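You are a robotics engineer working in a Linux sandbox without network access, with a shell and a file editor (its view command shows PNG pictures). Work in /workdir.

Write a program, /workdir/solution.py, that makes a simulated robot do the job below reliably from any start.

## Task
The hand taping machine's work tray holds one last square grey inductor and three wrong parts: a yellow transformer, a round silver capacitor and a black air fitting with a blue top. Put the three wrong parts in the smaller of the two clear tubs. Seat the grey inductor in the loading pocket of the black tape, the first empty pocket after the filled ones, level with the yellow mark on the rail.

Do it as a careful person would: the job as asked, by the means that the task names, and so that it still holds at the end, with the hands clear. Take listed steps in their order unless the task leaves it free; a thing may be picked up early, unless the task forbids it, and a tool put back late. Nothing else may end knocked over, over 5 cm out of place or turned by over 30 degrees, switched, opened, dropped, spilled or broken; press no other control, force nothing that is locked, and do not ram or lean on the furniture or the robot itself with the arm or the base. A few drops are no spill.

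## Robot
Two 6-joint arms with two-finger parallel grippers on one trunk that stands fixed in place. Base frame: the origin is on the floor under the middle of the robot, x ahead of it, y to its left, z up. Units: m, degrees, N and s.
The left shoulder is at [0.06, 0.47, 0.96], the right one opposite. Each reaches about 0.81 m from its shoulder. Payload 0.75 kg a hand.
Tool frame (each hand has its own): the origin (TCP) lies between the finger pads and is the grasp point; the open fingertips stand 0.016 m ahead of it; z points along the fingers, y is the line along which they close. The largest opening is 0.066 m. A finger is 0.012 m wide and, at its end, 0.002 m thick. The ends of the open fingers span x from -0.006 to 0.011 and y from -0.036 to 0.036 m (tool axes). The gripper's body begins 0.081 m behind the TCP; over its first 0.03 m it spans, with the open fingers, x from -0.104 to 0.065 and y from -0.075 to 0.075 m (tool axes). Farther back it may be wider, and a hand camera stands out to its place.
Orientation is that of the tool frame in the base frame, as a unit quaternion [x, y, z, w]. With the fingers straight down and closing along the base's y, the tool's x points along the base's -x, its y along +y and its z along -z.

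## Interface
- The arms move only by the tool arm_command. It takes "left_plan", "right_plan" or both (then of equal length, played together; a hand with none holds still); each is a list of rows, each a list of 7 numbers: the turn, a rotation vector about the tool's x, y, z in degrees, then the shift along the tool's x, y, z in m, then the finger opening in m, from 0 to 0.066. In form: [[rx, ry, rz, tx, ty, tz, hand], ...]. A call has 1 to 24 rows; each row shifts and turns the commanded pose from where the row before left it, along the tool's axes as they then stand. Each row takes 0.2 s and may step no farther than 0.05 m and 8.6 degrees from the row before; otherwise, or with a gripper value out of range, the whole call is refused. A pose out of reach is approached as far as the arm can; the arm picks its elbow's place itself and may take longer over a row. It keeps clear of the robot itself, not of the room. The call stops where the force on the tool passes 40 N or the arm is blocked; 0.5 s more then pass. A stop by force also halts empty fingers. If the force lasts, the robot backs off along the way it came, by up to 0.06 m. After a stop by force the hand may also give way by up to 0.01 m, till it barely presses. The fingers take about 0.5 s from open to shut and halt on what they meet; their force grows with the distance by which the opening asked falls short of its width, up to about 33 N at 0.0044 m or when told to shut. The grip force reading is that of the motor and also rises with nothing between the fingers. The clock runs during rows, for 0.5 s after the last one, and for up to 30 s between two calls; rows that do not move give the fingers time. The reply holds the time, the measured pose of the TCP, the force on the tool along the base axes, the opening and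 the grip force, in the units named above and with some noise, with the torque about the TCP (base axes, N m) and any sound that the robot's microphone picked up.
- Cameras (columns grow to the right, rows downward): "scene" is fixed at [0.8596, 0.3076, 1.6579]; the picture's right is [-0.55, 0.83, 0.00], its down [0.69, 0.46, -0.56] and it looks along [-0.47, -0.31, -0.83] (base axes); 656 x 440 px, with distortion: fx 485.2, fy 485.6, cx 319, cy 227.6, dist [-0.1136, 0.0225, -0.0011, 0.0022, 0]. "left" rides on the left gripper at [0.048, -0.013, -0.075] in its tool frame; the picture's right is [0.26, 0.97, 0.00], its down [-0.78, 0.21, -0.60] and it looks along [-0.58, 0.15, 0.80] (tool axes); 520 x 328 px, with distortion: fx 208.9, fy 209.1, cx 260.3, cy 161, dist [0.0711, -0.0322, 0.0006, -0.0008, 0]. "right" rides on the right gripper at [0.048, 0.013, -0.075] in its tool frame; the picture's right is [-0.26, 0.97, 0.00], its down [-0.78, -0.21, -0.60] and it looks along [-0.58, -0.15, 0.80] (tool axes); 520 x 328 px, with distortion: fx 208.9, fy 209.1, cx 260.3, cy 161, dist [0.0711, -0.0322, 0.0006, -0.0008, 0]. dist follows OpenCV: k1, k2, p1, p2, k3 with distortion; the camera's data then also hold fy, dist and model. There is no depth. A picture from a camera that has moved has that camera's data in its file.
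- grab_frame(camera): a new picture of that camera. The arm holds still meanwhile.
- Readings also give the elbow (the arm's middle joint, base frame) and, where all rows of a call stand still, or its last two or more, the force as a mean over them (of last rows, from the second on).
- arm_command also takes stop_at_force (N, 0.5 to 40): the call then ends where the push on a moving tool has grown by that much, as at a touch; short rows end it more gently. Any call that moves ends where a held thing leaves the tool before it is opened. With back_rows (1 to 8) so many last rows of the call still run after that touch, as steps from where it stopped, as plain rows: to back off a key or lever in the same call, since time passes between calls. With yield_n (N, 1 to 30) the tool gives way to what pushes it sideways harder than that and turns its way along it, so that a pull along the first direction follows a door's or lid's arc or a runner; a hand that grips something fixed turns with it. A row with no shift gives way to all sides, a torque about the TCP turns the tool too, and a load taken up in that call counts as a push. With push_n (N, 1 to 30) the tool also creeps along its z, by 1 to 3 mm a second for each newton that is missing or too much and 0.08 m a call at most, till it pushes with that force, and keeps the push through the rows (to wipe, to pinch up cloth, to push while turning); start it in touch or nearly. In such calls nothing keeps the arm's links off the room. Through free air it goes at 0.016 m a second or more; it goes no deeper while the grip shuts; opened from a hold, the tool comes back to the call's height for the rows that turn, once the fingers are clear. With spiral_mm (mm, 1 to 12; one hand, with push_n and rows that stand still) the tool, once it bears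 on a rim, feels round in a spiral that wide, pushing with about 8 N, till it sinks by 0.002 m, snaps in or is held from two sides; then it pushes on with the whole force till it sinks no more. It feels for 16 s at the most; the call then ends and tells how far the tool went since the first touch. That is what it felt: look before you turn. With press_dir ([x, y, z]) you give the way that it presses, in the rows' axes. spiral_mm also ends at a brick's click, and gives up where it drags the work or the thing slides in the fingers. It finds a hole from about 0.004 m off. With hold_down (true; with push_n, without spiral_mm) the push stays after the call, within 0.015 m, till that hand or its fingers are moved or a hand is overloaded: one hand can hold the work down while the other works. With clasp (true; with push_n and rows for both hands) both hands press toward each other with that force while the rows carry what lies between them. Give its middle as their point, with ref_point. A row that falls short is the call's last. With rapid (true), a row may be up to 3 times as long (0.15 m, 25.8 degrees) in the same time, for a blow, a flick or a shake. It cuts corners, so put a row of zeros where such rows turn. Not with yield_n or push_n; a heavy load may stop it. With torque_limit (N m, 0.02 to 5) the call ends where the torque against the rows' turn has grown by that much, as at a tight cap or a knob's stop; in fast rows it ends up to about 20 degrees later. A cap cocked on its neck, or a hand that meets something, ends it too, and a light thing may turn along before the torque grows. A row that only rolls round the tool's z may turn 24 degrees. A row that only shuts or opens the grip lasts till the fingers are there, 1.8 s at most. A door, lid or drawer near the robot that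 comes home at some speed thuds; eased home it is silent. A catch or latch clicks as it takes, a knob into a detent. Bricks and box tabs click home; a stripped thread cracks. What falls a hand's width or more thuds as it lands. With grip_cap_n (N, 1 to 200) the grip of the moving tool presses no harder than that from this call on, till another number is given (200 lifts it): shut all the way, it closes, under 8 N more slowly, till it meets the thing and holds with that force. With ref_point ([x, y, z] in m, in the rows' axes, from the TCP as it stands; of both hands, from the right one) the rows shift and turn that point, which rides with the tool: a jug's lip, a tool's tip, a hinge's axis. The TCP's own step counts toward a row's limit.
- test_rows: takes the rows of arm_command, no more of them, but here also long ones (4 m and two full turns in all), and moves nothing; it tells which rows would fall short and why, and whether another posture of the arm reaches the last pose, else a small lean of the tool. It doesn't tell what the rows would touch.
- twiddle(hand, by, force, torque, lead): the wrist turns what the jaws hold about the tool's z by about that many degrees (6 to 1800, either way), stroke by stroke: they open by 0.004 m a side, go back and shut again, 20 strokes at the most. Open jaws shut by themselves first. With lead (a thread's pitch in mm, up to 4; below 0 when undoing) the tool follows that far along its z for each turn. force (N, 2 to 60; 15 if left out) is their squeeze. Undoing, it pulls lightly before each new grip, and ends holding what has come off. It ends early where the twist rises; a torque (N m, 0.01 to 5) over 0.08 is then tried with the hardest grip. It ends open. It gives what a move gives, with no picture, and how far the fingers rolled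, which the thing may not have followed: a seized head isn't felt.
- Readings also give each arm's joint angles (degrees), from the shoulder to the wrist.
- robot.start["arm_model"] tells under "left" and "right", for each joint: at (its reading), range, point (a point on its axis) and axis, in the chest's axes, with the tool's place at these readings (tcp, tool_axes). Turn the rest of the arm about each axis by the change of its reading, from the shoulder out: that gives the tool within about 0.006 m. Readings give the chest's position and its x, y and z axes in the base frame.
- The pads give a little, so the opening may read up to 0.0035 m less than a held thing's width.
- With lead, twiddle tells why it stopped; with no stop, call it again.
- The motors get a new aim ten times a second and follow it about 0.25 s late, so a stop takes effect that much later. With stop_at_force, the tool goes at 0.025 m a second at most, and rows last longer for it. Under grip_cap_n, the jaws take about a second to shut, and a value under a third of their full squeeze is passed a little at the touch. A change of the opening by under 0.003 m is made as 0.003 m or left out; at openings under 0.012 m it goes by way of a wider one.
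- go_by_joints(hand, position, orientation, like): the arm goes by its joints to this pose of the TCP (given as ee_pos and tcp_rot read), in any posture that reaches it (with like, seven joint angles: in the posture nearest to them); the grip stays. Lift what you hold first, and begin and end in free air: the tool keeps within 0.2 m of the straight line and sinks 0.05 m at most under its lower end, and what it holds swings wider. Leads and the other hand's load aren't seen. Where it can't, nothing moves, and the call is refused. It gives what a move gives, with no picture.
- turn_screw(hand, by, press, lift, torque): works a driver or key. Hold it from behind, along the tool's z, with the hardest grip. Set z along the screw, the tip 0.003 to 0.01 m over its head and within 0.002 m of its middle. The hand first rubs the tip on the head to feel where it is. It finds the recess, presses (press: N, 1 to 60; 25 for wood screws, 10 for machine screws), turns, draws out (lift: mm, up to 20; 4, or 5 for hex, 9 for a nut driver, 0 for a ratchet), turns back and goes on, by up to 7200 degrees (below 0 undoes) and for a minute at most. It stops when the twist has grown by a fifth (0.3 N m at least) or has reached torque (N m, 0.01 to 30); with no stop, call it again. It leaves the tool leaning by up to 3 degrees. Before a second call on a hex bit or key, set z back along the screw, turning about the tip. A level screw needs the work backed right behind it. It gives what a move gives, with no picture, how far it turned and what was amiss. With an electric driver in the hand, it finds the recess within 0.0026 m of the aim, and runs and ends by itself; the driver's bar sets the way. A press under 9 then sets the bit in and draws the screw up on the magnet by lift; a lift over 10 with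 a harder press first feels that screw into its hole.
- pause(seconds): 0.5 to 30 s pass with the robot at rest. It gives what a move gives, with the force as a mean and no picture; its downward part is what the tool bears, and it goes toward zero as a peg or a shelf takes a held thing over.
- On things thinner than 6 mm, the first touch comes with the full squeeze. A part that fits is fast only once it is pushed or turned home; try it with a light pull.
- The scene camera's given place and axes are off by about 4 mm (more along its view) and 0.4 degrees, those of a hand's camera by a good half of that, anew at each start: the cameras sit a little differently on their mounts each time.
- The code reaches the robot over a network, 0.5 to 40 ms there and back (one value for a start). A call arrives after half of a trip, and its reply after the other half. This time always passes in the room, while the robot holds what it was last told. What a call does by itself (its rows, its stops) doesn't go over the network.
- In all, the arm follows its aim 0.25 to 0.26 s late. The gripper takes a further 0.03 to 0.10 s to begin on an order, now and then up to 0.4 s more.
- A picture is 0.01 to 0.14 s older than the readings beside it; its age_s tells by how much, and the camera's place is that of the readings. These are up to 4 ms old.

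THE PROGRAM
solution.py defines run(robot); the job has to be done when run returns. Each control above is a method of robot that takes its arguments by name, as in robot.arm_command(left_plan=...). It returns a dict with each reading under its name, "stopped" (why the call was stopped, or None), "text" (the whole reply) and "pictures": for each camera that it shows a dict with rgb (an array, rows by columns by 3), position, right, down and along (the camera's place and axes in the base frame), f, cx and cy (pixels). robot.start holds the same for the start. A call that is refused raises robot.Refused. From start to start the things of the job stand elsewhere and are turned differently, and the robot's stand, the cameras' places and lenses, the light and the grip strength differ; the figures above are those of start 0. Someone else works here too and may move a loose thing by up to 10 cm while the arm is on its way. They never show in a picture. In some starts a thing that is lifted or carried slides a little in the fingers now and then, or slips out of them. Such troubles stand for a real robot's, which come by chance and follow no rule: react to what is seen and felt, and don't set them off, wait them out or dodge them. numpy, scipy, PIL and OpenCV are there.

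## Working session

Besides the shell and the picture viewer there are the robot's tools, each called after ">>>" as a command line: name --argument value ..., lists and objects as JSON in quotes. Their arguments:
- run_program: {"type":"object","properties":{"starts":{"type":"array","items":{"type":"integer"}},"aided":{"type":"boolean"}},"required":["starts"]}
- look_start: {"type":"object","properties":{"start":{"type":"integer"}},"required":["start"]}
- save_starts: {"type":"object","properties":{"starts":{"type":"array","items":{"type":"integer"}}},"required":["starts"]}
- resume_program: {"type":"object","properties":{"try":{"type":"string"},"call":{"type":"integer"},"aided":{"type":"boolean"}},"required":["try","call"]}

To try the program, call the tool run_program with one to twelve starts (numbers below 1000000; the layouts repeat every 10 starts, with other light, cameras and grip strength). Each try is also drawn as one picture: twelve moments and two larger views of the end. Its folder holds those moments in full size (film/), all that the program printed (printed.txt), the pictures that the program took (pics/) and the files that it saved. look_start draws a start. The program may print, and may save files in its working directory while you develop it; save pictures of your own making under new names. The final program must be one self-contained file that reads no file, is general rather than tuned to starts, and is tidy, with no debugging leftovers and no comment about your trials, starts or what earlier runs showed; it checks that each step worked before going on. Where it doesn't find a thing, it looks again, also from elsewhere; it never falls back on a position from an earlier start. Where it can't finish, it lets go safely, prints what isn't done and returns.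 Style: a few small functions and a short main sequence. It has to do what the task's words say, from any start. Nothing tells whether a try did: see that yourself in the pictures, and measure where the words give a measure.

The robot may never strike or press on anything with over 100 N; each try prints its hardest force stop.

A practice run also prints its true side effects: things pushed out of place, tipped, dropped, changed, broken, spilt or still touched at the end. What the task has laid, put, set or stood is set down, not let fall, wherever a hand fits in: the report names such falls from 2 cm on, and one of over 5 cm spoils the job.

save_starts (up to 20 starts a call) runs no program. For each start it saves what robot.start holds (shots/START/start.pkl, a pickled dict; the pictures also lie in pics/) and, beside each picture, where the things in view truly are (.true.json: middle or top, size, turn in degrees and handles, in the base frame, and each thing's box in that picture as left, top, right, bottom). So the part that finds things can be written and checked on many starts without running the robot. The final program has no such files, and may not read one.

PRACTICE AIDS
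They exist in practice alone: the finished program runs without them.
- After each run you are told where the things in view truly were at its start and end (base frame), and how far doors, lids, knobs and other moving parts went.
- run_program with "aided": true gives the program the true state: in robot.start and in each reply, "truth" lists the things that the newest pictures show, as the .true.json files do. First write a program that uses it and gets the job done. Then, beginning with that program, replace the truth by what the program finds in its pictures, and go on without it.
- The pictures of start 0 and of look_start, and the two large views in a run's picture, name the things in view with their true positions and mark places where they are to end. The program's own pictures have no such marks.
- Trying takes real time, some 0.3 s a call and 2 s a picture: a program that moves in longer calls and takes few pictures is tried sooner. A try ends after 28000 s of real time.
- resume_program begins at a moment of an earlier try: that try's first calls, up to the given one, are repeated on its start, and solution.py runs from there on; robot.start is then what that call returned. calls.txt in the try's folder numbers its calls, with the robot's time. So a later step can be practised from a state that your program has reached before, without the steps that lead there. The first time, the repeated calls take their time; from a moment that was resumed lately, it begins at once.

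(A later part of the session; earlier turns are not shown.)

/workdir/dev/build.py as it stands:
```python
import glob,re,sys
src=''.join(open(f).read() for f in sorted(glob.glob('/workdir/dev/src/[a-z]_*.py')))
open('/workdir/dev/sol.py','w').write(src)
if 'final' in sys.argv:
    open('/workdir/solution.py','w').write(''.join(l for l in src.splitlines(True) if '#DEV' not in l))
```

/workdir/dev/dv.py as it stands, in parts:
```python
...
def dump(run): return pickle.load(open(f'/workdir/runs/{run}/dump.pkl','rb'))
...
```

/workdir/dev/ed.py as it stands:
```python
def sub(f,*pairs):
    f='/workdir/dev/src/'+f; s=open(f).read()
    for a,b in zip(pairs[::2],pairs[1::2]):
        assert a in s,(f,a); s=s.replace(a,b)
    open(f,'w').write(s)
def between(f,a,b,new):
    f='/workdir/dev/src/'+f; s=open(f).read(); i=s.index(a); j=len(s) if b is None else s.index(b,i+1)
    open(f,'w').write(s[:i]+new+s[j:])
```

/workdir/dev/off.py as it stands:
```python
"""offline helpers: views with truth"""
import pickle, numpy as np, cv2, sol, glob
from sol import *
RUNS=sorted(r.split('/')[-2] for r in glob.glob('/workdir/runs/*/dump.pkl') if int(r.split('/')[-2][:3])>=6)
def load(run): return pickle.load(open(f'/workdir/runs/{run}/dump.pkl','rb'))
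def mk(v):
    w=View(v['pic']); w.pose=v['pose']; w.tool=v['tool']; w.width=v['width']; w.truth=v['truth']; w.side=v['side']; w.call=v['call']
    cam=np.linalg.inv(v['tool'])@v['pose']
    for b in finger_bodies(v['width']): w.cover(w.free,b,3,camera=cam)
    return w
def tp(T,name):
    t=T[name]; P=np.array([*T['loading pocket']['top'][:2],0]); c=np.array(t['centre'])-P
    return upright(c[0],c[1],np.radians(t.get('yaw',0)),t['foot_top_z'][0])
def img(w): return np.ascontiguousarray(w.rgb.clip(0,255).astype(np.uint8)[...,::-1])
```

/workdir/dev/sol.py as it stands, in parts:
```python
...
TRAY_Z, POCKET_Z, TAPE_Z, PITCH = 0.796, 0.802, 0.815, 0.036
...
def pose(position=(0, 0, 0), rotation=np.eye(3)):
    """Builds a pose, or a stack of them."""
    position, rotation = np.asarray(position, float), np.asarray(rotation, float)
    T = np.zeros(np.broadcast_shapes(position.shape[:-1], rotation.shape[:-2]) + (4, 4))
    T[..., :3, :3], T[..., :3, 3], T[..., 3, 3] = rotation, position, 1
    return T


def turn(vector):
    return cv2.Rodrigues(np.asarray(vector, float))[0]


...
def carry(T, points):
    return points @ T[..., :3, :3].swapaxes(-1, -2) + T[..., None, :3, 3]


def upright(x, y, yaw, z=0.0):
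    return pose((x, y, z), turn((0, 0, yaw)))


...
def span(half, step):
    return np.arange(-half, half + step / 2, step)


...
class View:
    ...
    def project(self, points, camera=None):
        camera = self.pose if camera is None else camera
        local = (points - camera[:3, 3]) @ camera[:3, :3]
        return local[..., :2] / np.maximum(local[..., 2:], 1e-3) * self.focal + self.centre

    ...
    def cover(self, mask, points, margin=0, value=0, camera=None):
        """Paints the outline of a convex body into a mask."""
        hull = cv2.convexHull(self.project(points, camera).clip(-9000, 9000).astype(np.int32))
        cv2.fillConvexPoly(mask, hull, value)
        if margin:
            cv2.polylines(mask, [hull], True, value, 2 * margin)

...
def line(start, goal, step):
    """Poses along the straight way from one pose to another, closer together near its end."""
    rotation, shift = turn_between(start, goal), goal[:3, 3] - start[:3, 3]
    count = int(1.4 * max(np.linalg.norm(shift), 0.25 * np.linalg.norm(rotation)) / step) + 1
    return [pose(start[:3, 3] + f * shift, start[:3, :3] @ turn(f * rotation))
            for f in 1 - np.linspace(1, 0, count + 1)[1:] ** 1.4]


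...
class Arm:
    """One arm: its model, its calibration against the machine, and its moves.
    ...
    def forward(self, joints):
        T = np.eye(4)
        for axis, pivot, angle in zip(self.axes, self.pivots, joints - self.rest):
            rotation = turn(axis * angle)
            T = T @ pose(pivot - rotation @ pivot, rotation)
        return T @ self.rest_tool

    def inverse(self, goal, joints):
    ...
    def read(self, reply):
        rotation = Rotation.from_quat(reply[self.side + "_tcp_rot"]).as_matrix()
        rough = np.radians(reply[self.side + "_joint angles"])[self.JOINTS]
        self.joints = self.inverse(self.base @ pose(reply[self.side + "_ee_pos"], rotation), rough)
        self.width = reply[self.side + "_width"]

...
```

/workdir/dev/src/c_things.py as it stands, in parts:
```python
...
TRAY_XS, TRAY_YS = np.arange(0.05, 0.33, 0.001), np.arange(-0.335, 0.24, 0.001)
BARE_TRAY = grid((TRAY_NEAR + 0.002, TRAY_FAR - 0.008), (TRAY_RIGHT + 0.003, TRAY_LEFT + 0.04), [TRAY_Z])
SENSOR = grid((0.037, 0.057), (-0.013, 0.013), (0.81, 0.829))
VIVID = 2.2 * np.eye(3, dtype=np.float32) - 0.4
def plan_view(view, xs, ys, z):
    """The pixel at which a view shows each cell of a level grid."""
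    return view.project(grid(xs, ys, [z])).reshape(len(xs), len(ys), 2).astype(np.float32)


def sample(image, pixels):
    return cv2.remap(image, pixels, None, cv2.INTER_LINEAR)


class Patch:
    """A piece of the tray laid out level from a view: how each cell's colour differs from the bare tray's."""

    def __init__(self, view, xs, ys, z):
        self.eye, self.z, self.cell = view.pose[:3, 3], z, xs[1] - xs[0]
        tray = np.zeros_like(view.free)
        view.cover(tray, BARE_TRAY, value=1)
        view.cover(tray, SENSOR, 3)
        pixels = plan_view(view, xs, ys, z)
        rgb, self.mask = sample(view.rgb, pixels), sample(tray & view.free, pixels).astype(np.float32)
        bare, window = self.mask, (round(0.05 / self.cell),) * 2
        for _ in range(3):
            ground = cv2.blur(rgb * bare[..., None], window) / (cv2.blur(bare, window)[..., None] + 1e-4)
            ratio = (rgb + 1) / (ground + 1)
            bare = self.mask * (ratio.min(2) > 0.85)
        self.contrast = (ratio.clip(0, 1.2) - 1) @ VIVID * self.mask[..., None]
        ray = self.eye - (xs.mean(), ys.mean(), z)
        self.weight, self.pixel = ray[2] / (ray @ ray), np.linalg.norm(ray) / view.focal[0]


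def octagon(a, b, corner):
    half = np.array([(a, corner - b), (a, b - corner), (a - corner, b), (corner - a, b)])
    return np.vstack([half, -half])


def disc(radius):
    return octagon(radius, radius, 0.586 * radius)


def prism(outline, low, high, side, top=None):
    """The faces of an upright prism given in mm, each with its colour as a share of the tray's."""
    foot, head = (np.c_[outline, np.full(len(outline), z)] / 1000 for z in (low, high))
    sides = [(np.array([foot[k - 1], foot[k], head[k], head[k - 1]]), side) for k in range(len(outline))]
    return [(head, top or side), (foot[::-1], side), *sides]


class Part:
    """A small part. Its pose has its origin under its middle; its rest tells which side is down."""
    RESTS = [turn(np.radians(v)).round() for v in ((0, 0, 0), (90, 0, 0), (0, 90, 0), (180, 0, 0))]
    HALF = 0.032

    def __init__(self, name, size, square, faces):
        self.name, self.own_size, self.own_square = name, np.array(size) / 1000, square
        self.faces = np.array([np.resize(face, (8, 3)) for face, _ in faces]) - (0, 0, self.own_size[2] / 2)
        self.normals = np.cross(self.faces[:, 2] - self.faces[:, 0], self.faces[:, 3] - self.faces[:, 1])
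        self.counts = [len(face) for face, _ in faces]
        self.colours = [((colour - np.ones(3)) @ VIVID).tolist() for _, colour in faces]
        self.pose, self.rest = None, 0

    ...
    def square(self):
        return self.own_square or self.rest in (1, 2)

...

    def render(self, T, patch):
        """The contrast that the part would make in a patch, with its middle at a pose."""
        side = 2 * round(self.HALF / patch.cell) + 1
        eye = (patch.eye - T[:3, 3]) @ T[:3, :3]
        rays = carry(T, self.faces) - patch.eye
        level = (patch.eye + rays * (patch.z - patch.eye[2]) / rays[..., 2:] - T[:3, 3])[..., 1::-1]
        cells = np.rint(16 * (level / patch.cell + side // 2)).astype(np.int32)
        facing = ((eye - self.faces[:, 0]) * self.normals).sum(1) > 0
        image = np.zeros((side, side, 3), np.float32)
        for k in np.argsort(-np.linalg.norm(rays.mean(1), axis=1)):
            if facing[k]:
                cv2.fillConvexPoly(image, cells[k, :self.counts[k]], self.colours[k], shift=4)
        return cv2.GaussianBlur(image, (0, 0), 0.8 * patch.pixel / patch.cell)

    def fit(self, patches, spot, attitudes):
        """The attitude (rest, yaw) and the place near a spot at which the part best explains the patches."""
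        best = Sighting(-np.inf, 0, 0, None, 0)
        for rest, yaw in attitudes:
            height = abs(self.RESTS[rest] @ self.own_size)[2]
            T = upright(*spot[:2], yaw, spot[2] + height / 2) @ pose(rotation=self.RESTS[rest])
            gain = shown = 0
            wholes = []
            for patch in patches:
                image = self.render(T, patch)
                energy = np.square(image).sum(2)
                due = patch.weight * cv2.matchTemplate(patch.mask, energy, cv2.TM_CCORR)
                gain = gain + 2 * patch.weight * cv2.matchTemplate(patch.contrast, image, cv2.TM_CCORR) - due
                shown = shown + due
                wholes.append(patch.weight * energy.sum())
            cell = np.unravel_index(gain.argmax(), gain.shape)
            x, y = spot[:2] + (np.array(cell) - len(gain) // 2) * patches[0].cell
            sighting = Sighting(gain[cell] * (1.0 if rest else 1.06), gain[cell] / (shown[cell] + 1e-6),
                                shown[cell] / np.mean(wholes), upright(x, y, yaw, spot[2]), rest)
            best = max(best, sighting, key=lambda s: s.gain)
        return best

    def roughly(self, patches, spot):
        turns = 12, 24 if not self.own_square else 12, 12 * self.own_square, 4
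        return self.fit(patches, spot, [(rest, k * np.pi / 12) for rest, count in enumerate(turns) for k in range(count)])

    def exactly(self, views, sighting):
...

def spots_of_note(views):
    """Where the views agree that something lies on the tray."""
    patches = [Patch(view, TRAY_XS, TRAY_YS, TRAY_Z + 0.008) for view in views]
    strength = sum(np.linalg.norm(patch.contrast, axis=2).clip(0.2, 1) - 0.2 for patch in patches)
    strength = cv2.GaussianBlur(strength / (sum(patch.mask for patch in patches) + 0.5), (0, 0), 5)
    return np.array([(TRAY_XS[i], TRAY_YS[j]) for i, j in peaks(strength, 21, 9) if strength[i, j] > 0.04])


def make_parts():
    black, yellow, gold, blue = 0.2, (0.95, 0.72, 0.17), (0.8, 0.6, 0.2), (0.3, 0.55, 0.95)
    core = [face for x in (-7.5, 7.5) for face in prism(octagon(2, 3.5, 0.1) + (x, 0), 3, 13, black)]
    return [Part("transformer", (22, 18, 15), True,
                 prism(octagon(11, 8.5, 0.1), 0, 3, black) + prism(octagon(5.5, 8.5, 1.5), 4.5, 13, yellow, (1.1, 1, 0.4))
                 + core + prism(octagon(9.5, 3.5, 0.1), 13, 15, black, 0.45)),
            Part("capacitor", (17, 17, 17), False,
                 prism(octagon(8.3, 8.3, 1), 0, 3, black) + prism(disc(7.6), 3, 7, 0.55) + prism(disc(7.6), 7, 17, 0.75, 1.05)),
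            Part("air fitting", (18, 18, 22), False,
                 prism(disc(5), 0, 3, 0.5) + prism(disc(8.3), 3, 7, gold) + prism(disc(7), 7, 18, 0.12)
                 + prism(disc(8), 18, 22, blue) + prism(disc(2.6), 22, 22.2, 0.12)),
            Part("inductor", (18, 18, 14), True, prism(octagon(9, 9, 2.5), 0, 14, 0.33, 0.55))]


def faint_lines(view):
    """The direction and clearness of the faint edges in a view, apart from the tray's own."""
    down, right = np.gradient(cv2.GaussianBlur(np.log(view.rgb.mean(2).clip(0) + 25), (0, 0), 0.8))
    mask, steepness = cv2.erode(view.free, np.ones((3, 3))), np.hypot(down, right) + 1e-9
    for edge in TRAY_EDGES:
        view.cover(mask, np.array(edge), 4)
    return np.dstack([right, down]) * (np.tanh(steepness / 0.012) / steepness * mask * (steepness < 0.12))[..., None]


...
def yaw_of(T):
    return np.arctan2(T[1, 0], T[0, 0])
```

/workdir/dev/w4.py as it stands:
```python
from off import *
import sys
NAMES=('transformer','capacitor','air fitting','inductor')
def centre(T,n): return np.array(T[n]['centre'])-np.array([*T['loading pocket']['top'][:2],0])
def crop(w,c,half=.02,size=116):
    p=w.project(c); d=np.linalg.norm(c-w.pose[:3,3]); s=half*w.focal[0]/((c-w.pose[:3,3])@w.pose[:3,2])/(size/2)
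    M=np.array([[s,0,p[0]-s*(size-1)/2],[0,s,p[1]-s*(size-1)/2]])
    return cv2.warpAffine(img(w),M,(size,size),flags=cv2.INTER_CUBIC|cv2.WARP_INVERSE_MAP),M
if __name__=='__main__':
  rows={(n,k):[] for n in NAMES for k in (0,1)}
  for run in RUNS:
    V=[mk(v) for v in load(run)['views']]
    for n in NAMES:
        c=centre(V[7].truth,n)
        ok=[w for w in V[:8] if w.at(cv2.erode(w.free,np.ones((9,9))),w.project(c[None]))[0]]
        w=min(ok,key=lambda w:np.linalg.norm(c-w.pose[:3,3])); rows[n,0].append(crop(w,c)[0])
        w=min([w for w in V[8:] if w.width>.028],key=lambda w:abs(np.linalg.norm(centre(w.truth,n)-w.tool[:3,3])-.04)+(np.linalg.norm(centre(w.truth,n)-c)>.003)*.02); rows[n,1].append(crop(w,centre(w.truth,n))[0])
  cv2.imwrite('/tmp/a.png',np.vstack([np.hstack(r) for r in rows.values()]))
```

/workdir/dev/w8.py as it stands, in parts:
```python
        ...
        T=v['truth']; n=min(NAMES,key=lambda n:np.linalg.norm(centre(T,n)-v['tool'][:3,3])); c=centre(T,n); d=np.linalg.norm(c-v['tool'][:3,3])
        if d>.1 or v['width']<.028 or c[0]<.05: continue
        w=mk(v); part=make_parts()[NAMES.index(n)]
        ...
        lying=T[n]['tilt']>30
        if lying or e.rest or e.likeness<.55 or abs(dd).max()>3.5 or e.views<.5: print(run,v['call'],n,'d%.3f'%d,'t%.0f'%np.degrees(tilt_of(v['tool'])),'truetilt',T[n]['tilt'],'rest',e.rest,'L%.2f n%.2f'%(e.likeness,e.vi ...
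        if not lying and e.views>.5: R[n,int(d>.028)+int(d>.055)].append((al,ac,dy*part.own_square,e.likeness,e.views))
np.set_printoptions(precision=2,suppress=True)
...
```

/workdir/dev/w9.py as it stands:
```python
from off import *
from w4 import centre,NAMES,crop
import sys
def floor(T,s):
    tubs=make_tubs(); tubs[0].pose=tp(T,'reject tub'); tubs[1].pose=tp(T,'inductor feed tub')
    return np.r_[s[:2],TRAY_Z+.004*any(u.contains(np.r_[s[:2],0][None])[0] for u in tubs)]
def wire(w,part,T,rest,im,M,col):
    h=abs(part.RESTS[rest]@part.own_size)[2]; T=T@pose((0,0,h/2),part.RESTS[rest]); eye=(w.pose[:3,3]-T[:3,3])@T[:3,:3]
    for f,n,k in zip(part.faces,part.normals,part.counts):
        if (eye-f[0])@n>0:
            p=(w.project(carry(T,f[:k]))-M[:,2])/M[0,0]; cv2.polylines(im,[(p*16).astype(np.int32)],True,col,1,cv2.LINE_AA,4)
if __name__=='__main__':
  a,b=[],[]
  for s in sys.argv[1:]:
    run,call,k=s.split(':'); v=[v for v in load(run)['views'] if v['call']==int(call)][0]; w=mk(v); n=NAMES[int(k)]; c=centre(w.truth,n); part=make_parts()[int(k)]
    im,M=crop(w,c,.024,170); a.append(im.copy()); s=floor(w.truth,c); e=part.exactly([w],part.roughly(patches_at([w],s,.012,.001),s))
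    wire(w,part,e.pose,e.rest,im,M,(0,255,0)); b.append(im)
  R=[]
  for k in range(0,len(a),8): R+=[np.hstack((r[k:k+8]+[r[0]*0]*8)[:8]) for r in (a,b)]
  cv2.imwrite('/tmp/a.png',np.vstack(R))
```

View /tmp/a.png

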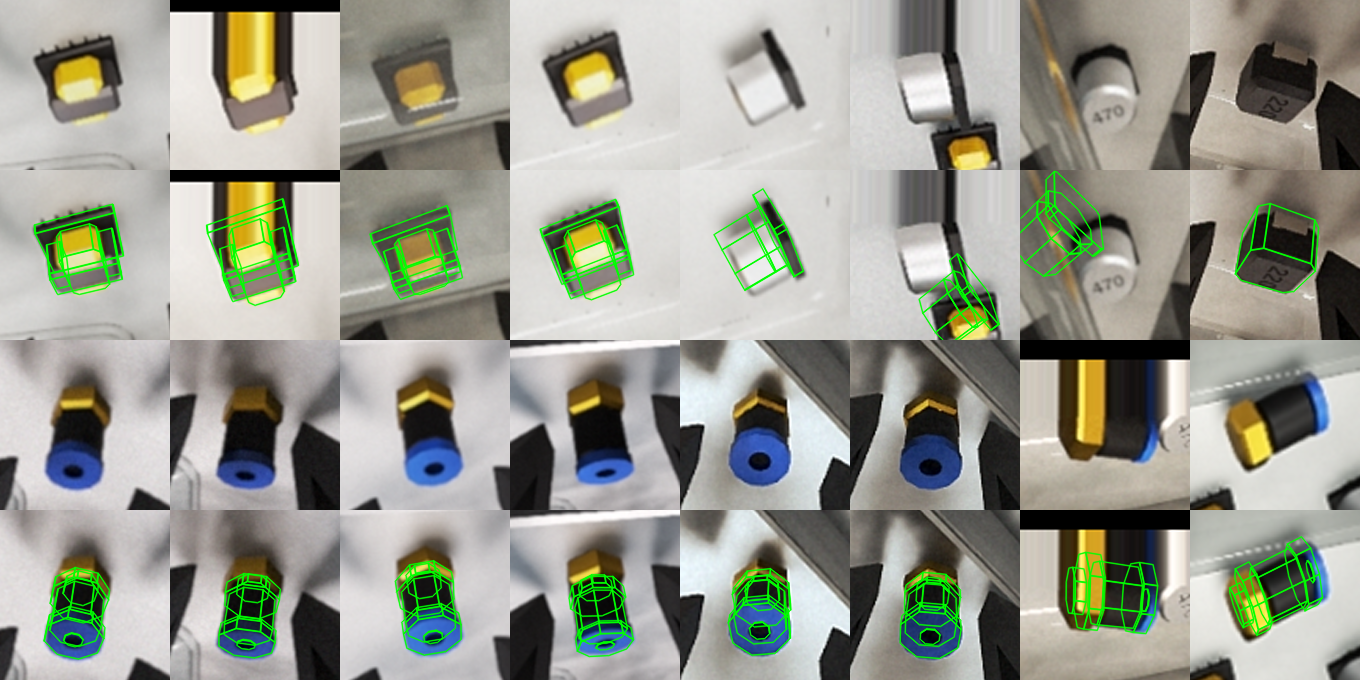

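```bash
cd /workdir/dev && python3 - <<'E'
from ed import *
between('c_things.py','class Patch:','def octagon','''def contrast(view, pixels, cell):
    """How the colour at a grid of pixels differs from that of the bare tray around, and where the tray shows."""
    tray = np.zeros_like(view.free)
    view.cover(tray, BARE_TRAY, value=1)
    view.cover(tray, SENSOR, 3)
    rgb, mask = sample(view.rgb, pixels), sample(tray & view.free, pixels).astype(np.float32)
    bare, window = mask, (round(0.05 / cell),) * 2
    for _ in range(3):
        ground = cv2.blur(rgb * bare[..., None], window) / (cv2.blur(bare, window)[..., None] + 1e-4)
        ratio = (rgb + 1) / (ground + 1)
        bare = mask * (ratio.min(2) > 0.85)
    return (ratio.clip(0, 1.2) - 1) @ VIVID * mask[..., None], mask


class Patch:
    """The piece of a view around a spot on the tray, scaled so that a cell has a given size there."""
    HALF = 0.024

    def __init__(self, view, spot, offsets, cell):
        middle = spot + (0, 0, 0.008)
        ray, centre = middle - view.pose[:3, 3], view.project(middle)
        self.view, self.scale = view, cell * view.focal[0] / max(ray @ view.pose[:3, 2], 0.03)
        self.half, slack = round(self.HALF / cell), round(1.5 * offsets.max() / cell)
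        steps = self.scale * np.arange(-self.half - slack, self.half + slack + 1)
        self.contrast, self.mask = contrast(view, (centre + np.dstack(np.meshgrid(steps, steps))).astype(np.float32), cell)
        shifts = plan_view(view, middle[0] + offsets, middle[1] + offsets, middle[2]) - centre
        self.shifts = (shifts / self.scale + slack).astype(np.float32)
        core = slice(self.half // 2 + slack, -self.half // 2 - slack)
        self.weight = self.mask[core, core].mean() / np.linalg.norm(ray)

    def compare(self, image):
        """For each shift of a rendered part: its product with the picture, and its own energy where the tray shows."""
        products = (cv2.matchTemplate(self.contrast, image, cv2.TM_CCORR),
                    cv2.matchTemplate(self.mask, np.square(image).sum(2), cv2.TM_CCORR))
        return self.weight * np.array([sample(product, self.shifts) for product in products])


''')
between('c_things.py','    def render(','def spots_of_note','''    def render(self, T, patch):
        """The contrast that the part would make in a patch, with its middle at a pose."""
        view, faces = patch.view, carry(T, self.faces)
        cells = (view.project(faces) - view.project(np.r_[T[:2, 3], patch.z])) / patch.scale + patch.half
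        cells, rays = np.rint(16 * cells.clip(-999, 999)).astype(np.int32), faces.mean(1) - view.pose[:3, 3]
        facing = (rays @ T[:3, :3] * self.normals).sum(1) < 0
        image = np.zeros((2 * patch.half + 1, 2 * patch.half + 1, 3), np.float32)
        for k in np.argsort(-np.linalg.norm(rays, axis=1)):
            if facing[k]:
                cv2.fillConvexPoly(image, cells[k, :self.counts[k]], self.colours[k], shift=4)
        return cv2.GaussianBlur(image, (0, 0), 0.8 / patch.scale)

    def fit(self, views, spot, attitudes, reach, cell):
        """The attitude (rest, yaw) and the place near a spot at which the part best explains the views."""
        offsets, sightings = span(reach, cell), []
        patches = sorted((Patch(view, spot, offsets, cell) for view in views), key=lambda patch: -patch.weight)[:3]
        for rest, yaw in attitudes:
            height = abs(self.RESTS[rest] @ self.own_size)[2]
            T = upright(*spot[:2], yaw, spot[2] + height / 2) @ pose(rotation=self.RESTS[rest])
            images = [self.render(T, patch) for patch in patches]
            product, energy = sum(patch.compare(image) for patch, image in zip(patches, images))
            whole = max(patch.weight * np.square(image).sum() for patch, image in zip(patches, images))
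            strength = product / (energy + 0.1 * whole + 1e-6)
            scale = strength.clip(0.6, 1.1)
            gain = (2 * product - scale * energy) * scale * (1 if rest else 1.1)
            i, j = np.unravel_index(gain.argmax(), gain.shape)
            place = upright(spot[0] + offsets[i], spot[1] + offsets[j], yaw, spot[2])
            sightings.append(Sighting(gain[i, j], strength[i, j], self, place, rest))
        return max(sightings, key=lambda sighting: sighting.gain)

    def roughly(self, views, spot):
        counts = (12, 12, 12, 4) if self.own_square else (6, 24, 0, 4)
        attitudes = [(rest, k * np.pi / 12) for rest, count in enumerate(counts) for k in range(count)]
        return self.fit(views, spot, attitudes, 0.012, 0.001)

    def exactly(self, views, sighting):
        attitudes = [(sighting.rest, yaw) for yaw in yaw_of(sighting.pose) + np.radians(span(12, 2))]
        return self.fit(views, sighting.pose[:3, 3], attitudes, 0.004, 0.0005)


Sighting = collections.namedtuple("Sighting", "gain strength part pose rest")


''')
sub('c_things.py','''    HALF = 0.032
''','','self.view, self.scale = view, cell','self.view, self.z, self.scale = view, middle[2], cell')
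between('c_things.py','    patches = [Patch(view, TRAY_XS','    return np.array([(TRAY_XS','''    maps = [contrast(view, plan_view(view, TRAY_XS, TRAY_YS, TRAY_Z + 0.008), 0.001) for view in views]
    strength = sum(np.linalg.norm(colours, axis=2).clip(0.2, 1) - 0.2 for colours, _ in maps)
    strength = cv2.GaussianBlur(strength / (sum(mask for _, mask in maps) + 0.5), (0, 0), 5)
''')
E
python3 build.py; cat > w10.py <<'E'
from off import *
from w4 import centre,NAMES
import sys
def model(n,p,c):
    if n=='transformer':
        a,b,h,ca,cb,ch,wa,wb,w0,w1=p
        return prism(octagon(a,b,.1),0,h,c[0])+prism(octagon(wa,wb,1.5),w0,w1,c[1],c[2])+[f for s in (1,-1) for f in prism(octagon((ca-wa)/2,cb,.1)+(s*(ca+wa)/2,0),h,w1,c[0])]+prism(octagon(ca,cb,.1),w1,ch,c[0],c[3])
    if n=='capacitor':
        a,h,r,t=p
        return prism(octagon(a,a,1),0,h,c[0])+prism(disc(r),h,t,c[1],c[2])
    if n=='air fitting':
        R,h,r,m,cc,t,o=p
        return prism(disc(R),0,h,c[1])+prism(disc(r),h,m,c[0])+prism(disc(cc),m,t,c[2])+prism(disc(o),t,t+.2,c[0])
    a,cc,h,z0=p
    return prism(octagon(a,a,cc),z0,h,c[0],c[1])
P0={'transformer':[11,8.5,3,9.5,3.5,15,5.5,8.5,4.5,13],'capacitor':[8.3,2.5,7.6,17],'air fitting':[8.3,6,7,19,8.3,22,2.6],'inductor':[9,2.5,14,0]}
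C0={'transformer':[.2,(0.95, 0.72, 0.17),(1.1,1,.4),.45],'capacitor':[.2,.72,1.05,0],'air fitting':[.12,(.8,.6,.2),(.3,.55,.95),0],'inductor':[.33,.55,0,0]}
data={n:[] for n in NAMES}; off=span(.0015,.0005)
for run in RUNS[1:]:
    for v in load(run)['views']:
        w=None
        for n in NAMES:
            c=centre(v['truth'],n); d=np.linalg.norm(c-v['pose'][:3,3]); t=v['truth'][n]
            if t['tilt']<3 and t['foot_top_z'][0]<.801 and .115<d<.26 and c[0]>.085 and v['width']>.028 and (v['pose'][2,3]-c[2])/d>.55:
                w=w or mk(v); T=tp(v['truth'],n); pa=Patch(w,T[:3,3],off,.0005)
                if pa.weight*d>.97: data[n].append((pa,T))
for n,p0 in zip(NAMES,make_parts()):
    dat=data[n][::max(1,len(data[n])//24)][:24]; col=[tuple(np.broadcast_to(c,3).astype(float)) for c in C0[n]]
    def ev(p):
        part=Part(n,p0.own_size*1000,True,model(n,p,col)); tot=0
        for pa,T in dat:
            pr,en=pa.compare(part.render(T@pose((0,0,p0.own_size[2]/2)),pa))/pa.weight; tot+=(2*pr-en).max()
        return tot/len(dat)
    def colours(p):
        A=[];B=[]
        part=Part(n,p0.own_size*1000,True,model(n,p,col))
        for pa,T in dat:
            M=T@pose((0,0,p0.own_size[2]/2)); im=part.render(M,pa); g=2*cv2.matchTemplate(pa.contrast,im,cv2.TM_CCORR); i,j=np.unravel_index(g.argmax(),g.shape)
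            B.append(pa.contrast[i:i+len(im),j:j+len(im)].reshape(-1,3))
            A.append(np.stack([Part(n,p0.own_size*1000,True,model(n,p,[2. if k==m else 1. for m in range(4)])).render(M,pa)[...,0].ravel() for k in range(4)],1))
        s=np.linalg.lstsq(np.vstack(A),np.vstack(B),rcond=None)[0]@np.linalg.inv(VIVID)+1
        return [tuple(c) for c in s]
    p=np.array(P0[n],float); b0=ev(p)
    for step in (1,.5,.5):
        col=colours(p); b=ev(p)
        for k in range(len(p)):
            for s in (step,-step):
                q=p.copy(); q[k]+=s; e=ev(q)
                if e>b: b,p=e,q; break
    print(n,len(data[n]),p.round(1).tolist(),round(b0),round(b),np.round(col,2).tolist())
E
time python3 w10.py
```

```text
transformer 39 [10.5, 9.0, 2.5, 9.0, 3.5, 14.0, 5.5, 8.5, 5.5, 13.5] 2297 2410 [[0.3100000023841858, 0.28999999165534973, 0.27000001072883606], [0.8999999761581421, 0.7099999785423279, 0.18000000715255737], [1.100000023841858, 1.059999942779541, 0.550000011920929], [0.550000011920929, 0.5199999809265137, 0.5199999809265137]]
capacitor 18 [8.3, 4.0, 7.1, 15.0] 669 707 [[0.3199999928474426, 0.3199999928474426, 0.33000001311302185], [0.699999988079071, 0.6899999976158142, 0.6800000071525574], [1.0199999809265137, 1.0299999713897705, 1.0399999618530273], [1.0, 1.0, 1.0]]
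air fitting 16 [8.3, 7.0, 6.0, 21.0, 7.3, 24.0, 1.6] 2386 2783 [[0.07999999821186066, 0.07000000029802322, 0.07999999821186066], [0.5699999928474426, 0.46000000834465027, 0.23999999463558197], [0.2800000011920929, 0.5099999904632568, 0.9200000166893005], [1.0, 1.0, 1.0]]
inductor 19 [9.0, 3.5, 14.0, -0.5] 1725 1739 [[0.3700000047683716, 0.36000001430511475, 0.36000001430511475], [0.5699999928474426, 0.550000011920929, 0.5699999928474426], [1.0, 1.0, 1.0], [1.0, 1.0, 1.0]]
real	0m10.913s
user	0m10.752s
sys	0m0.714s
```

```bash
cd /workdir/dev && python3 - <<'E'
from ed import *
between('c_things.py','def make_parts','def faint_lines','''def make_parts():
    black, yellow, gold, blue = 0.28, (0.9, 0.71, 0.18), (0.6, 0.48, 0.22), (0.28, 0.51, 0.92)
    transformer = (prism(octagon(10.5, 9), 0, 2.5, black) + prism(octagon(9, 3.5), 13.5, 14.5, black, 0.52)
                   + prism(octagon(5.5, 8.5, 1.5), 5, 13.5, yellow, (1.1, 1.05, 0.5)))
    for x in (-7.25, 7.25):
        transformer += prism(octagon(1.75, 3.5) + (x, 0), 2.5, 13.5, black)
    capacitor = prism(octagon(8.3, 8.3, 1), 0, 3, black) + prism(disc(7.3), 3, 16, 0.7, 1.03)
    fitting = (prism(disc(8.3), 0, 7, gold) + prism(disc(6.2), 7, 21, 0.1) + prism(disc(7.5), 21, 24, blue)
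               + prism(disc(2), 24, 24.5, 0.1))
    return [Part("transformer", (22, 18, 15), True, transformer),
            Part("capacitor", (17, 17, 17), False, capacitor),
            Part("air fitting", (18, 18, 22), False, fitting),
            Part("inductor", (18, 18, 14), True, prism(octagon(9, 9, 3), 0, 14, 0.36, 0.56))]


''')
sub('c_things.py','def octagon(a, b, corner):','def octagon(a, b, corner=0.1):')
E
python3 build.py
sed -i 's/part.roughly(patches_at(\[w\],s,.012,.001),s)/part.roughly([w],s)/' w8.py w9.py
python3 - <<'E'
s=open('/workdir/dev/w8.py').read()
s=s.replace("if d>.1 or","pa=Patch(mk(v),c-(0,0,.008),span(.001,.001),.001); seen=pa.weight*np.linalg.norm(c-v['pose'][:3,3])\n        if seen<.6 or d>.1 or")
s=s.replace("e.likeness<.55 or abs(dd).max()>3.5 or e.views<.5","e.strength<.65 or abs(dd).max()>4").replace("(e.likeness,e.views)","(e.strength,seen)").replace(" and e.views>.5","").replace("e.likeness,e.views","e.strength")
open('/workdir/dev/w8.py','w').write(s)
E
time python3 w8.py
```

```text
007_start1 58 capacitor d0.094 t33 truetilt 92 rest 1 L0.66 n0.88 [-0.6 -1.6] 0
007_start5 38 capacitor d0.089 t38 truetilt 0 rest 0 L0.37 n0.60 [-0.3 -1.3] -15
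007_start8 23 transformer d0.042 t37 truetilt 0 rest 0 L0.91 n0.96 [-0.1 -7.2] -3
007_start8 25 transformer d0.016 t36 truetilt 0 rest 0 L0.90 n1.00 [ 0.2 -6.2] -3
007_start8 56 capacitor d0.084 t46 truetilt 0 rest 0 L0.63 n0.64 [-0.7 -0.1] 14
007_start8 104 air fitting d0.079 t46 truetilt 96 rest 1 L0.80 n0.62 [-0.   0.5] 25
007_start8 113 inductor d0.015 t50 truetilt 0 rest 0 L0.93 n0.99 [-2.2  5.8] 13
008_start12 43 capacitor d0.014 t14 truetilt 0 rest 1 L0.73 n0.98 [-4.4  1.6] 18
008_start12 63 air fitting d0.035 t26 truetilt 0 rest 0 L0.91 n1.00 [ 2.2 -4.4] -18
008_start12 67 air fitting d0.012 t27 truetilt 0 rest 0 L0.94 n0.93 [ 3.2 -4.9] -2
008_start12 91 air fitting d0.012 t33 truetilt 0 rest 0 L0.95 n0.96 [4.2 1.3] -30
008_start13 45 transformer d0.036 t41 truetilt 0 rest 0 L0.60 n0.96 [ 1.8 -1. ] 2
008_start13 50 capacitor d0.086 t20 truetilt 0 rest 1 L0.59 n1.00 [ 8.1 -0.1] -18
008_start13 52 capacitor d0.039 t20 truetilt 0 rest 3 L0.58 n1.00 [ 11.6 -12.2] 30
008_start13 56 capacitor d0.016 t20 truetilt 0 rest 1 L0.77 n0.99 [  6.1 -12.2] 40
008_start14 50 capacitor d0.015 t30 truetilt 0 rest 1 L0.71 n0.97 [-4.   4.1] 15
008_start16 102 air fitting d0.093 t26 truetilt 96 rest 1 L0.74 n1.00 [-2.2 -0.9] -10
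008_start17 59 capacitor d0.087 t32 truetilt 92 rest 1 L0.67 n1.00 [-3.1 -1.9] 1
008_start19 40 capacitor d0.092 t31 truetilt 0 rest 0 L0.58 n0.60 [ 1.1 -1.6] -8
008_start19 104 air fitting d0.097 t23 truetilt 96 rest 1 L0.84 n1.00 [-1.1 -0.5] -3
('air fitting', 0) 20 mean [ 2.61 -0.17  0.    0.93] sd [1.41 1.05 0.   0.02] minL 0.89
('air fitting', 1) 20 mean [ 1.77 -0.31  0.    0.92] sd [1.24 0.96 0.   0.03] minL 0.86
('air fitting', 2) 33 mean [ 1.15 -0.22  0.    0.88] sd [1.09 0.87 0.   0.03] minL 0.81
('capacitor', 0) 12 mean [-0.8   0.45  0.    0.96] sd [4.21 1.91 0.   0.18] minL 0.71
('capacitor', 1) 12 mean [-0.81 -0.8   0.    0.98] sd [4.57 1.75 0.   0.17] minL 0.58
('capacitor', 2) 19 mean [-0.23 -0.85  0.    0.86] sd [1.   1.67 0.   0.21] minL 0.37
('inductor', 0) 11 mean [-1.18  0.07  6.    1.02] sd [2.53 0.3  3.16 0.06] minL 0.93
('inductor', 1) 11 mean [-0.63  0.14  3.36  0.99] sd [1.41 0.49 4.18 0.05] minL 0.92
('inductor', 2) 10 mean [0.14 0.02 3.3  1.02] sd [1.33 0.45 2.   0.06] minL 0.92
('transformer', 0) 11 mean [ 0.73 -0.7   0.55  0.99] sd [2.3  0.8  1.88 0.04] minL 0.90
('transformer', 1) 14 mean [ 0.33 -0.59  0.29  0.94] sd [2.11 0.92 1.71 0.1 ] minL 0.60
('transformer', 2) 24 mean [ 0.39 -0.41 -0.37  0.91] sd [0.69 0.63 1.52 0.08] minL 0.71
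real	0m32.253s
user	0m33.598s
sys	0m0.665s
```

```bash
cd /workdir/dev && cat > x1.py <<'E'
from off import *
import sys
np.set_printoptions(precision=2,suppress=True,linewidth=200)
class Fk:
    def __init__(s,st): s.start=st
OUT={}
for run in RUNS[4:]:
    D=load(run)
    for side in ('left','right'):
        arm=Arm(Fk(D['start']),side,np.eye(4)); cmd=arm.forward(arm.joints); q=arm.joints.copy(); recs=[]
        for n,k,r in D['log']:
            if n!='arm_command' or side+'_plan' not in k: continue
            before=arm.joints.copy(); Q=[q]
            for row in k[side+'_plan']:
                cmd=cmd@pose(row[3:6],turn(np.radians(row[:3]))); q=arm.inverse(cmd,q); Q.append(q)
            arm.read(r)
            if r['stopped']: cmd=arm.forward(arm.joints); q=arm.joints.copy(); recs.append(None); continue
            recs.append((np.degrees(before),np.degrees(arm.joints),np.degrees(np.array(Q)),len(k[side+'_plan'])))
        OUT[run,side]=recs
pickle.dump(OUT,open('/tmp/lag.pkl','wb'))
for key,recs in OUT.items():
    up=[[] for _ in range(6)]; dn=[[] for _ in range(6)]
    for r in recs:
        if r is None: break
        b,a,Q,n=r
        if n>=24: continue
        for j in range(6):
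            d=np.diff(Q[:,j]); 
            if abs(a[j]-b[j])>.4 and (np.sign(d[abs(d)>.01])==np.sign(a[j]-b[j])).all(): (up if a[j]>b[j] else dn)[j].append(Q[-1,j]-a[j])
    print(key[0][4:],key[1][0],'width',np.array([np.median(u)-np.median(d) if u and d else np.nan for u,d in zip(up,dn)]),'sd up',np.array([np.std(u) for u in up]),'sd dn',np.array([np.std(u) for u in dn]))
print(np.degrees(Arm.LEAD_UP-Arm.LEAD_DOWN))
E
python3 x1.py 2>/dev/null
```

```text
start10 l width [0.11 2.12 0.31 0.07 0.18 0.05] sd up [0.07 0.31 0.25 0.25 0.46 0.26] sd dn [0.16 0.79 0.41 0.25 0.28 0.24]
start10 r width [0.12 2.06 0.67 0.11 0.58 0.11] sd up [0.06 0.35 0.63 0.35 0.37 0.39] sd dn [0.31 0.82 0.41 0.29 0.42 0.38]
start12 l width [-0.1   1.72  0.81  0.14  0.31  0.53] sd up [0.06 0.29 0.36 0.35 0.46 0.22] sd dn [0.23 1.02 0.56 0.32 0.27 0.29]
start12 r width [0.1  2.23 0.5  0.24 0.44 0.39] sd up [0.04 0.25 0.47 0.22 0.38 0.25] sd dn [0.16 0.89 0.24 0.21 0.43 0.29]
start13 l width [0.36 1.61 0.47 0.26 0.59 0.63] sd up [0.16 0.37 0.67 0.28 0.44 0.34] sd dn [0.05 0.73 0.52 0.41 0.4  0.39]
start13 r width [ 0.32  2.11  0.7  -0.34  0.4  -0.14] sd up [0.07 0.42 0.33 0.29 0.22 0.13] sd dn [0.26 0.74 0.64 0.27 0.37 0.33]
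start14 l width [0.1  2.02 0.63 0.73 0.53 0.47] sd up [0.09 0.28 0.38 0.27 0.49 0.29] sd dn [0.18 0.83 0.44 0.34 0.28 0.38]
start14 r width [0.16 2.31 0.52 0.06 0.52 0.14] sd up [0.05 0.31 0.43 0.3  0.48 0.33] sd dn [0.23 0.9  0.55 0.35 0.27 0.4 ]
start16 l width [0.12 2.44 0.77 0.14 0.35 0.25] sd up [0.11 0.24 0.45 0.28 0.18 0.17] sd dn [0.2  0.43 0.33 0.25 0.35 0.3 ]
start16 r width [0.27 2.52 0.38 0.01 0.28 0.09] sd up [0.03 0.39 0.69 0.2  0.44 0.31] sd dn [0.23 0.96 0.76 0.27 0.49 0.24]
start17 l width [0.16 1.8  0.78 0.12 0.54 0.3 ] sd up [0.07 0.26 0.37 0.35 0.28 0.08] sd dn [0.18 0.72 0.24 0.19 0.29 0.32]
start17 r width [-0.01  2.07  0.72 -0.05  0.65 -0.02] sd up [0.06 0.26 0.41 0.32 0.49 0.22] sd dn [0.34 0.86 0.56 0.3  0.42 0.21]
start19 l width [0.21 2.12 0.62 0.21 0.55 0.4 ] sd up [0.06 0.27 0.35 0.32 0.2  0.28] sd dn [0.   0.64 0.22 0.29 0.33 0.27]
start19 r width [0.23 2.2  0.77 0.38 0.42 0.22] sd up [0.11 0.38 0.39 0.2  0.54 0.22] sd dn [0.19 0.73 0.75 0.31 0.38 0.27]
start21 l width [0.21 1.68 0.76 0.09 0.57 0.34] sd up [0.13 0.44 0.43 0.32 0.17 0.19] sd dn [0.11 0.81 0.44 0.32 0.31 0.3 ]
start21 r width [0.1  1.91 0.83 0.   0.28 0.21] sd up [0.08 0.3  0.45 0.11 0.25 0.27] sd dn [0.42 0.65 0.58 0.25 0.46 0.43]
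[0.3  2.3  0.8  0.65 0.4  0.6 ]
```

```bash
cd /workdir/dev && cat > x2.py <<'E'
import pickle,numpy as np
import matplotlib; matplotlib.use('Agg'); import matplotlib.pyplot as plt
OUT=pickle.load(open('/tmp/lag.pkl','rb'))
fig,ax=plt.subplots(3,4,figsize=(15,9.5))
keys=[k for k in OUT if k[1]=='right'][:4]
for c,key in enumerate(keys):
    for r in OUT[key]:
        if r is None: continue
        b,a,Q,n=r
        for row,j in enumerate((1,2,3)):
            d=a[j]-b[j]; ax[row,c].scatter(a[1] if j<3 else a[2]+a[1],Q[-1,j]-a[j],c='r' if d>.1 else 'b' if d<-.1 else 'g',s=6+min(abs(d),3)*14,marker='o' if n<24 else 'x',alpha=.6)
    ax[0,c].set_title(str(key))
plt.tight_layout(); plt.savefig('/tmp/a.png',dpi=85)
E
python3 x2.py
```

```text
Traceback (most recent call last):
  File "/workdir/dev/x2.py", line 2, in <module>
    import matplotlib; matplotlib.use('Agg'); import matplotlib.pyplot as plt
    ^^^^^^^^^^^^^^^^^
ModuleNotFoundError: No module named 'matplotlib'
```

View /tmp/a.png

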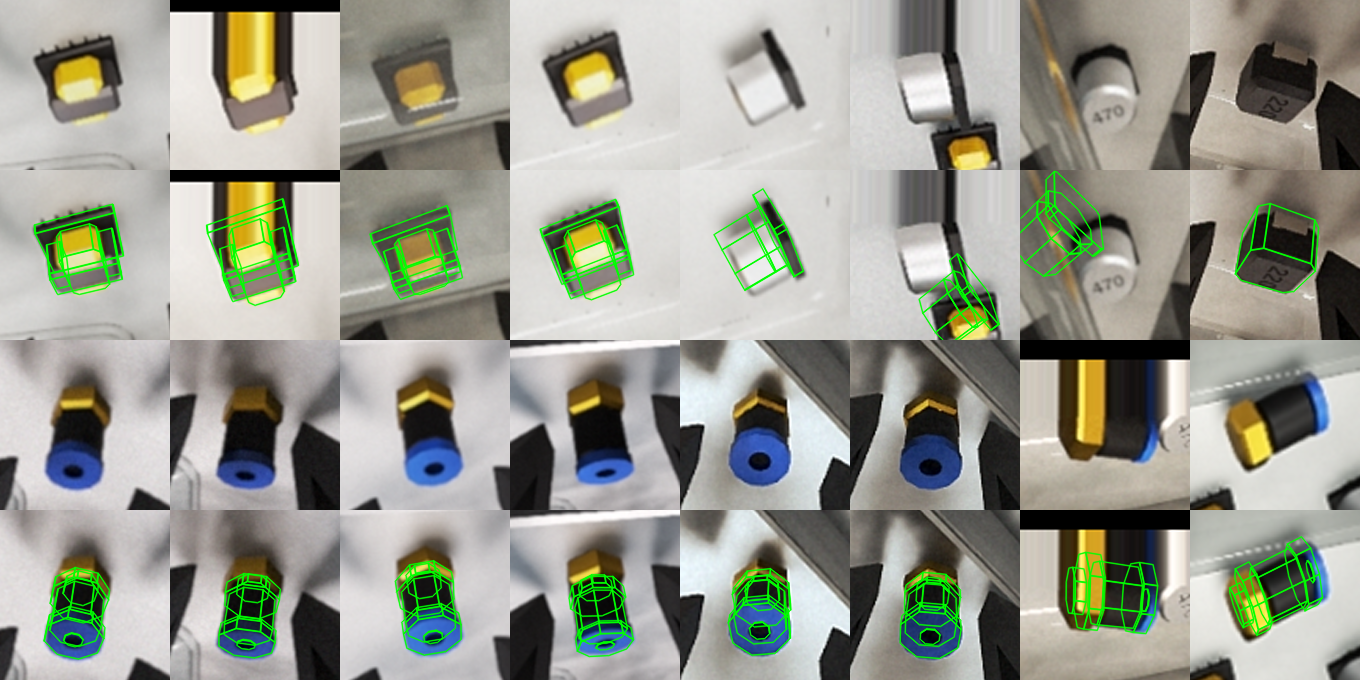

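```bash
cd /workdir/dev && cat > x2.py <<'E'
import pickle,numpy as np,cv2
OUT=pickle.load(open('/tmp/lag.pkl','rb'))
keys=[k for k in OUT if k[1]=='right'][:4]
im=np.full((900,1400,3),255,np.uint8)
for c,key in enumerate(keys):
    for row,j in enumerate((1,2,3)):
        for g in range(-3,3): cv2.line(im,(c*350,row*300+120-g*50),(c*350+335,row*300+120-g*50),(150,150,150) if g==0 else (225,225,225),1) if -3<=g<=2 else 0
    for r in OUT[key]:
        if r is None: continue
        b,a,Q,n=r
        for row,j in enumerate((1,2,3)):
            d=a[j]-b[j]; x=a[1]/75 if j<3 else (a[3]+40)/80; y=Q[-1,j]-a[j]
            cv2.circle(im,(int(c*350+x*335),int(row*300+120-50*y)),2+int(min(abs(d),3)),(0,0,255) if d>.1 else (255,0,0) if d<-.1 else (0,170,0),1 if n==24 else -1)
cv2.imwrite('/tmp/a.png',im)
for r in OUT[keys[0]][8:46]:
    b,a,Q,n=r; print(n,np.round(a[1:3],1),'moved',np.round(a-b,1)[1:3],'lag',np.round(Q[-1]-a,2)[1:3])
E
python3 x2.py
```

```text
12 [38.2 79. ] moved [4.5 1.2] lag [0.24 0.83]
6 [40.  81.1] moved [1.8 2.1] lag [0.44 0.4 ]
1 [40.2 80.7] moved [ 0.2 -0.4] lag [ 0.41 -0.5 ]
1 [40.2 80.5] moved [-0.  -0.2] lag [ 0.4  -0.36]
2 [40.4 80.2] moved [ 0.1 -0.3] lag [ 0.26 -0.04]
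7 [37.3 79.3] moved [-3.  -0.9] lag [-1.95 -0.16]
24 [46.8 50.5] moved [  9.5 -28.8] lag [ 0.29 -0.45]
10 [55.7 42.5] moved [ 8.9 -7.9] lag [0.09 0.12]
6 [61.8 34.8] moved [ 6.1 -7.7] lag [ 0.18 -0.27]
3 [63.4 33.4] moved [ 1.7 -1.4] lag [-0.44  1.07]
1 [63.5 33.4] moved [ 0. -0.] lag [-3.32  3.06]
2 [63.4 34.2] moved [-0.1  0.8] lag [-3.21  2.22]
9 [53.1 42.8] moved [-10.2   8.6] lag [-2.53  0.76]
2 [53.1 42.7] moved [ 0.  -0.1] lag [-2.53  0.86]
21 [27.9 90.8] moved [-25.3  48. ] lag [0.77 0.15]
13 [33.4 92. ] moved [5.5 1.2] lag [0.65 0.13]
6 [36.3 92.3] moved [2.9 0.2] lag [0.44 0.47]
2 [36.4 92.3] moved [0.  0.1] lag [0.39 0.38]
7 [32.9 91.7] moved [-3.5 -0.6] lag [-1.81 -0.4 ]
24 [47.  57.3] moved [ 14.1 -34.5] lag [0.14 0.04]
10 [59.2 41.2] moved [ 12.2 -16.1] lag [ 0.47 -0.13]
6 [64.5 36. ] moved [ 5.3 -5.2] lag [-0.33  0.75]
3 [64.3 35.8] moved [-0.2 -0.2] lag [-2.81  0.88]
4 [65.1 36.2] moved [0.8 0.4] lag [-0.34  1.52]
2 [65.1 36.3] moved [0.  0.1] lag [-0.39  1.45]
10 [56.6 41.9] moved [-8.5  5.6] lag [-2.87  1.43]
2 [56.5 42. ] moved [-0.1  0.1] lag [-2.76  1.31]
24 [-18.7 113.7] moved [-75.2  71.6] lag [-0.34 -0.24]
6 [-24.4 115.8] moved [-5.7  2.2] lag [-0.17 -0.26]
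24 [41.  63.6] moved [ 65.4 -52.2] lag [ 0.57 -0.59]
3 [44.  59.4] moved [ 3.  -4.2] lag [ 0.3  -0.19]
8 [45.1 63.7] moved [1.2 4.3] lag [0.26 0.73]
6 [47.1 64.9] moved [2.  1.2] lag [0.34 0.65]
1 [47.3 64.8] moved [ 0.2 -0.2] lag [ 0.3 -0.2]
1 [47.3 64.8] moved [-0.  0.] lag [ 0.33 -0.23]
2 [47.4 64.5] moved [ 0.1 -0.3] lag [0.26 0.06]
7 [44.9 63.5] moved [-2.4 -1. ] lag [-2.13 -0.24]
24 [49.3 44.6] moved [  4.3 -18.8] lag [ 0.26 -0.27]
```

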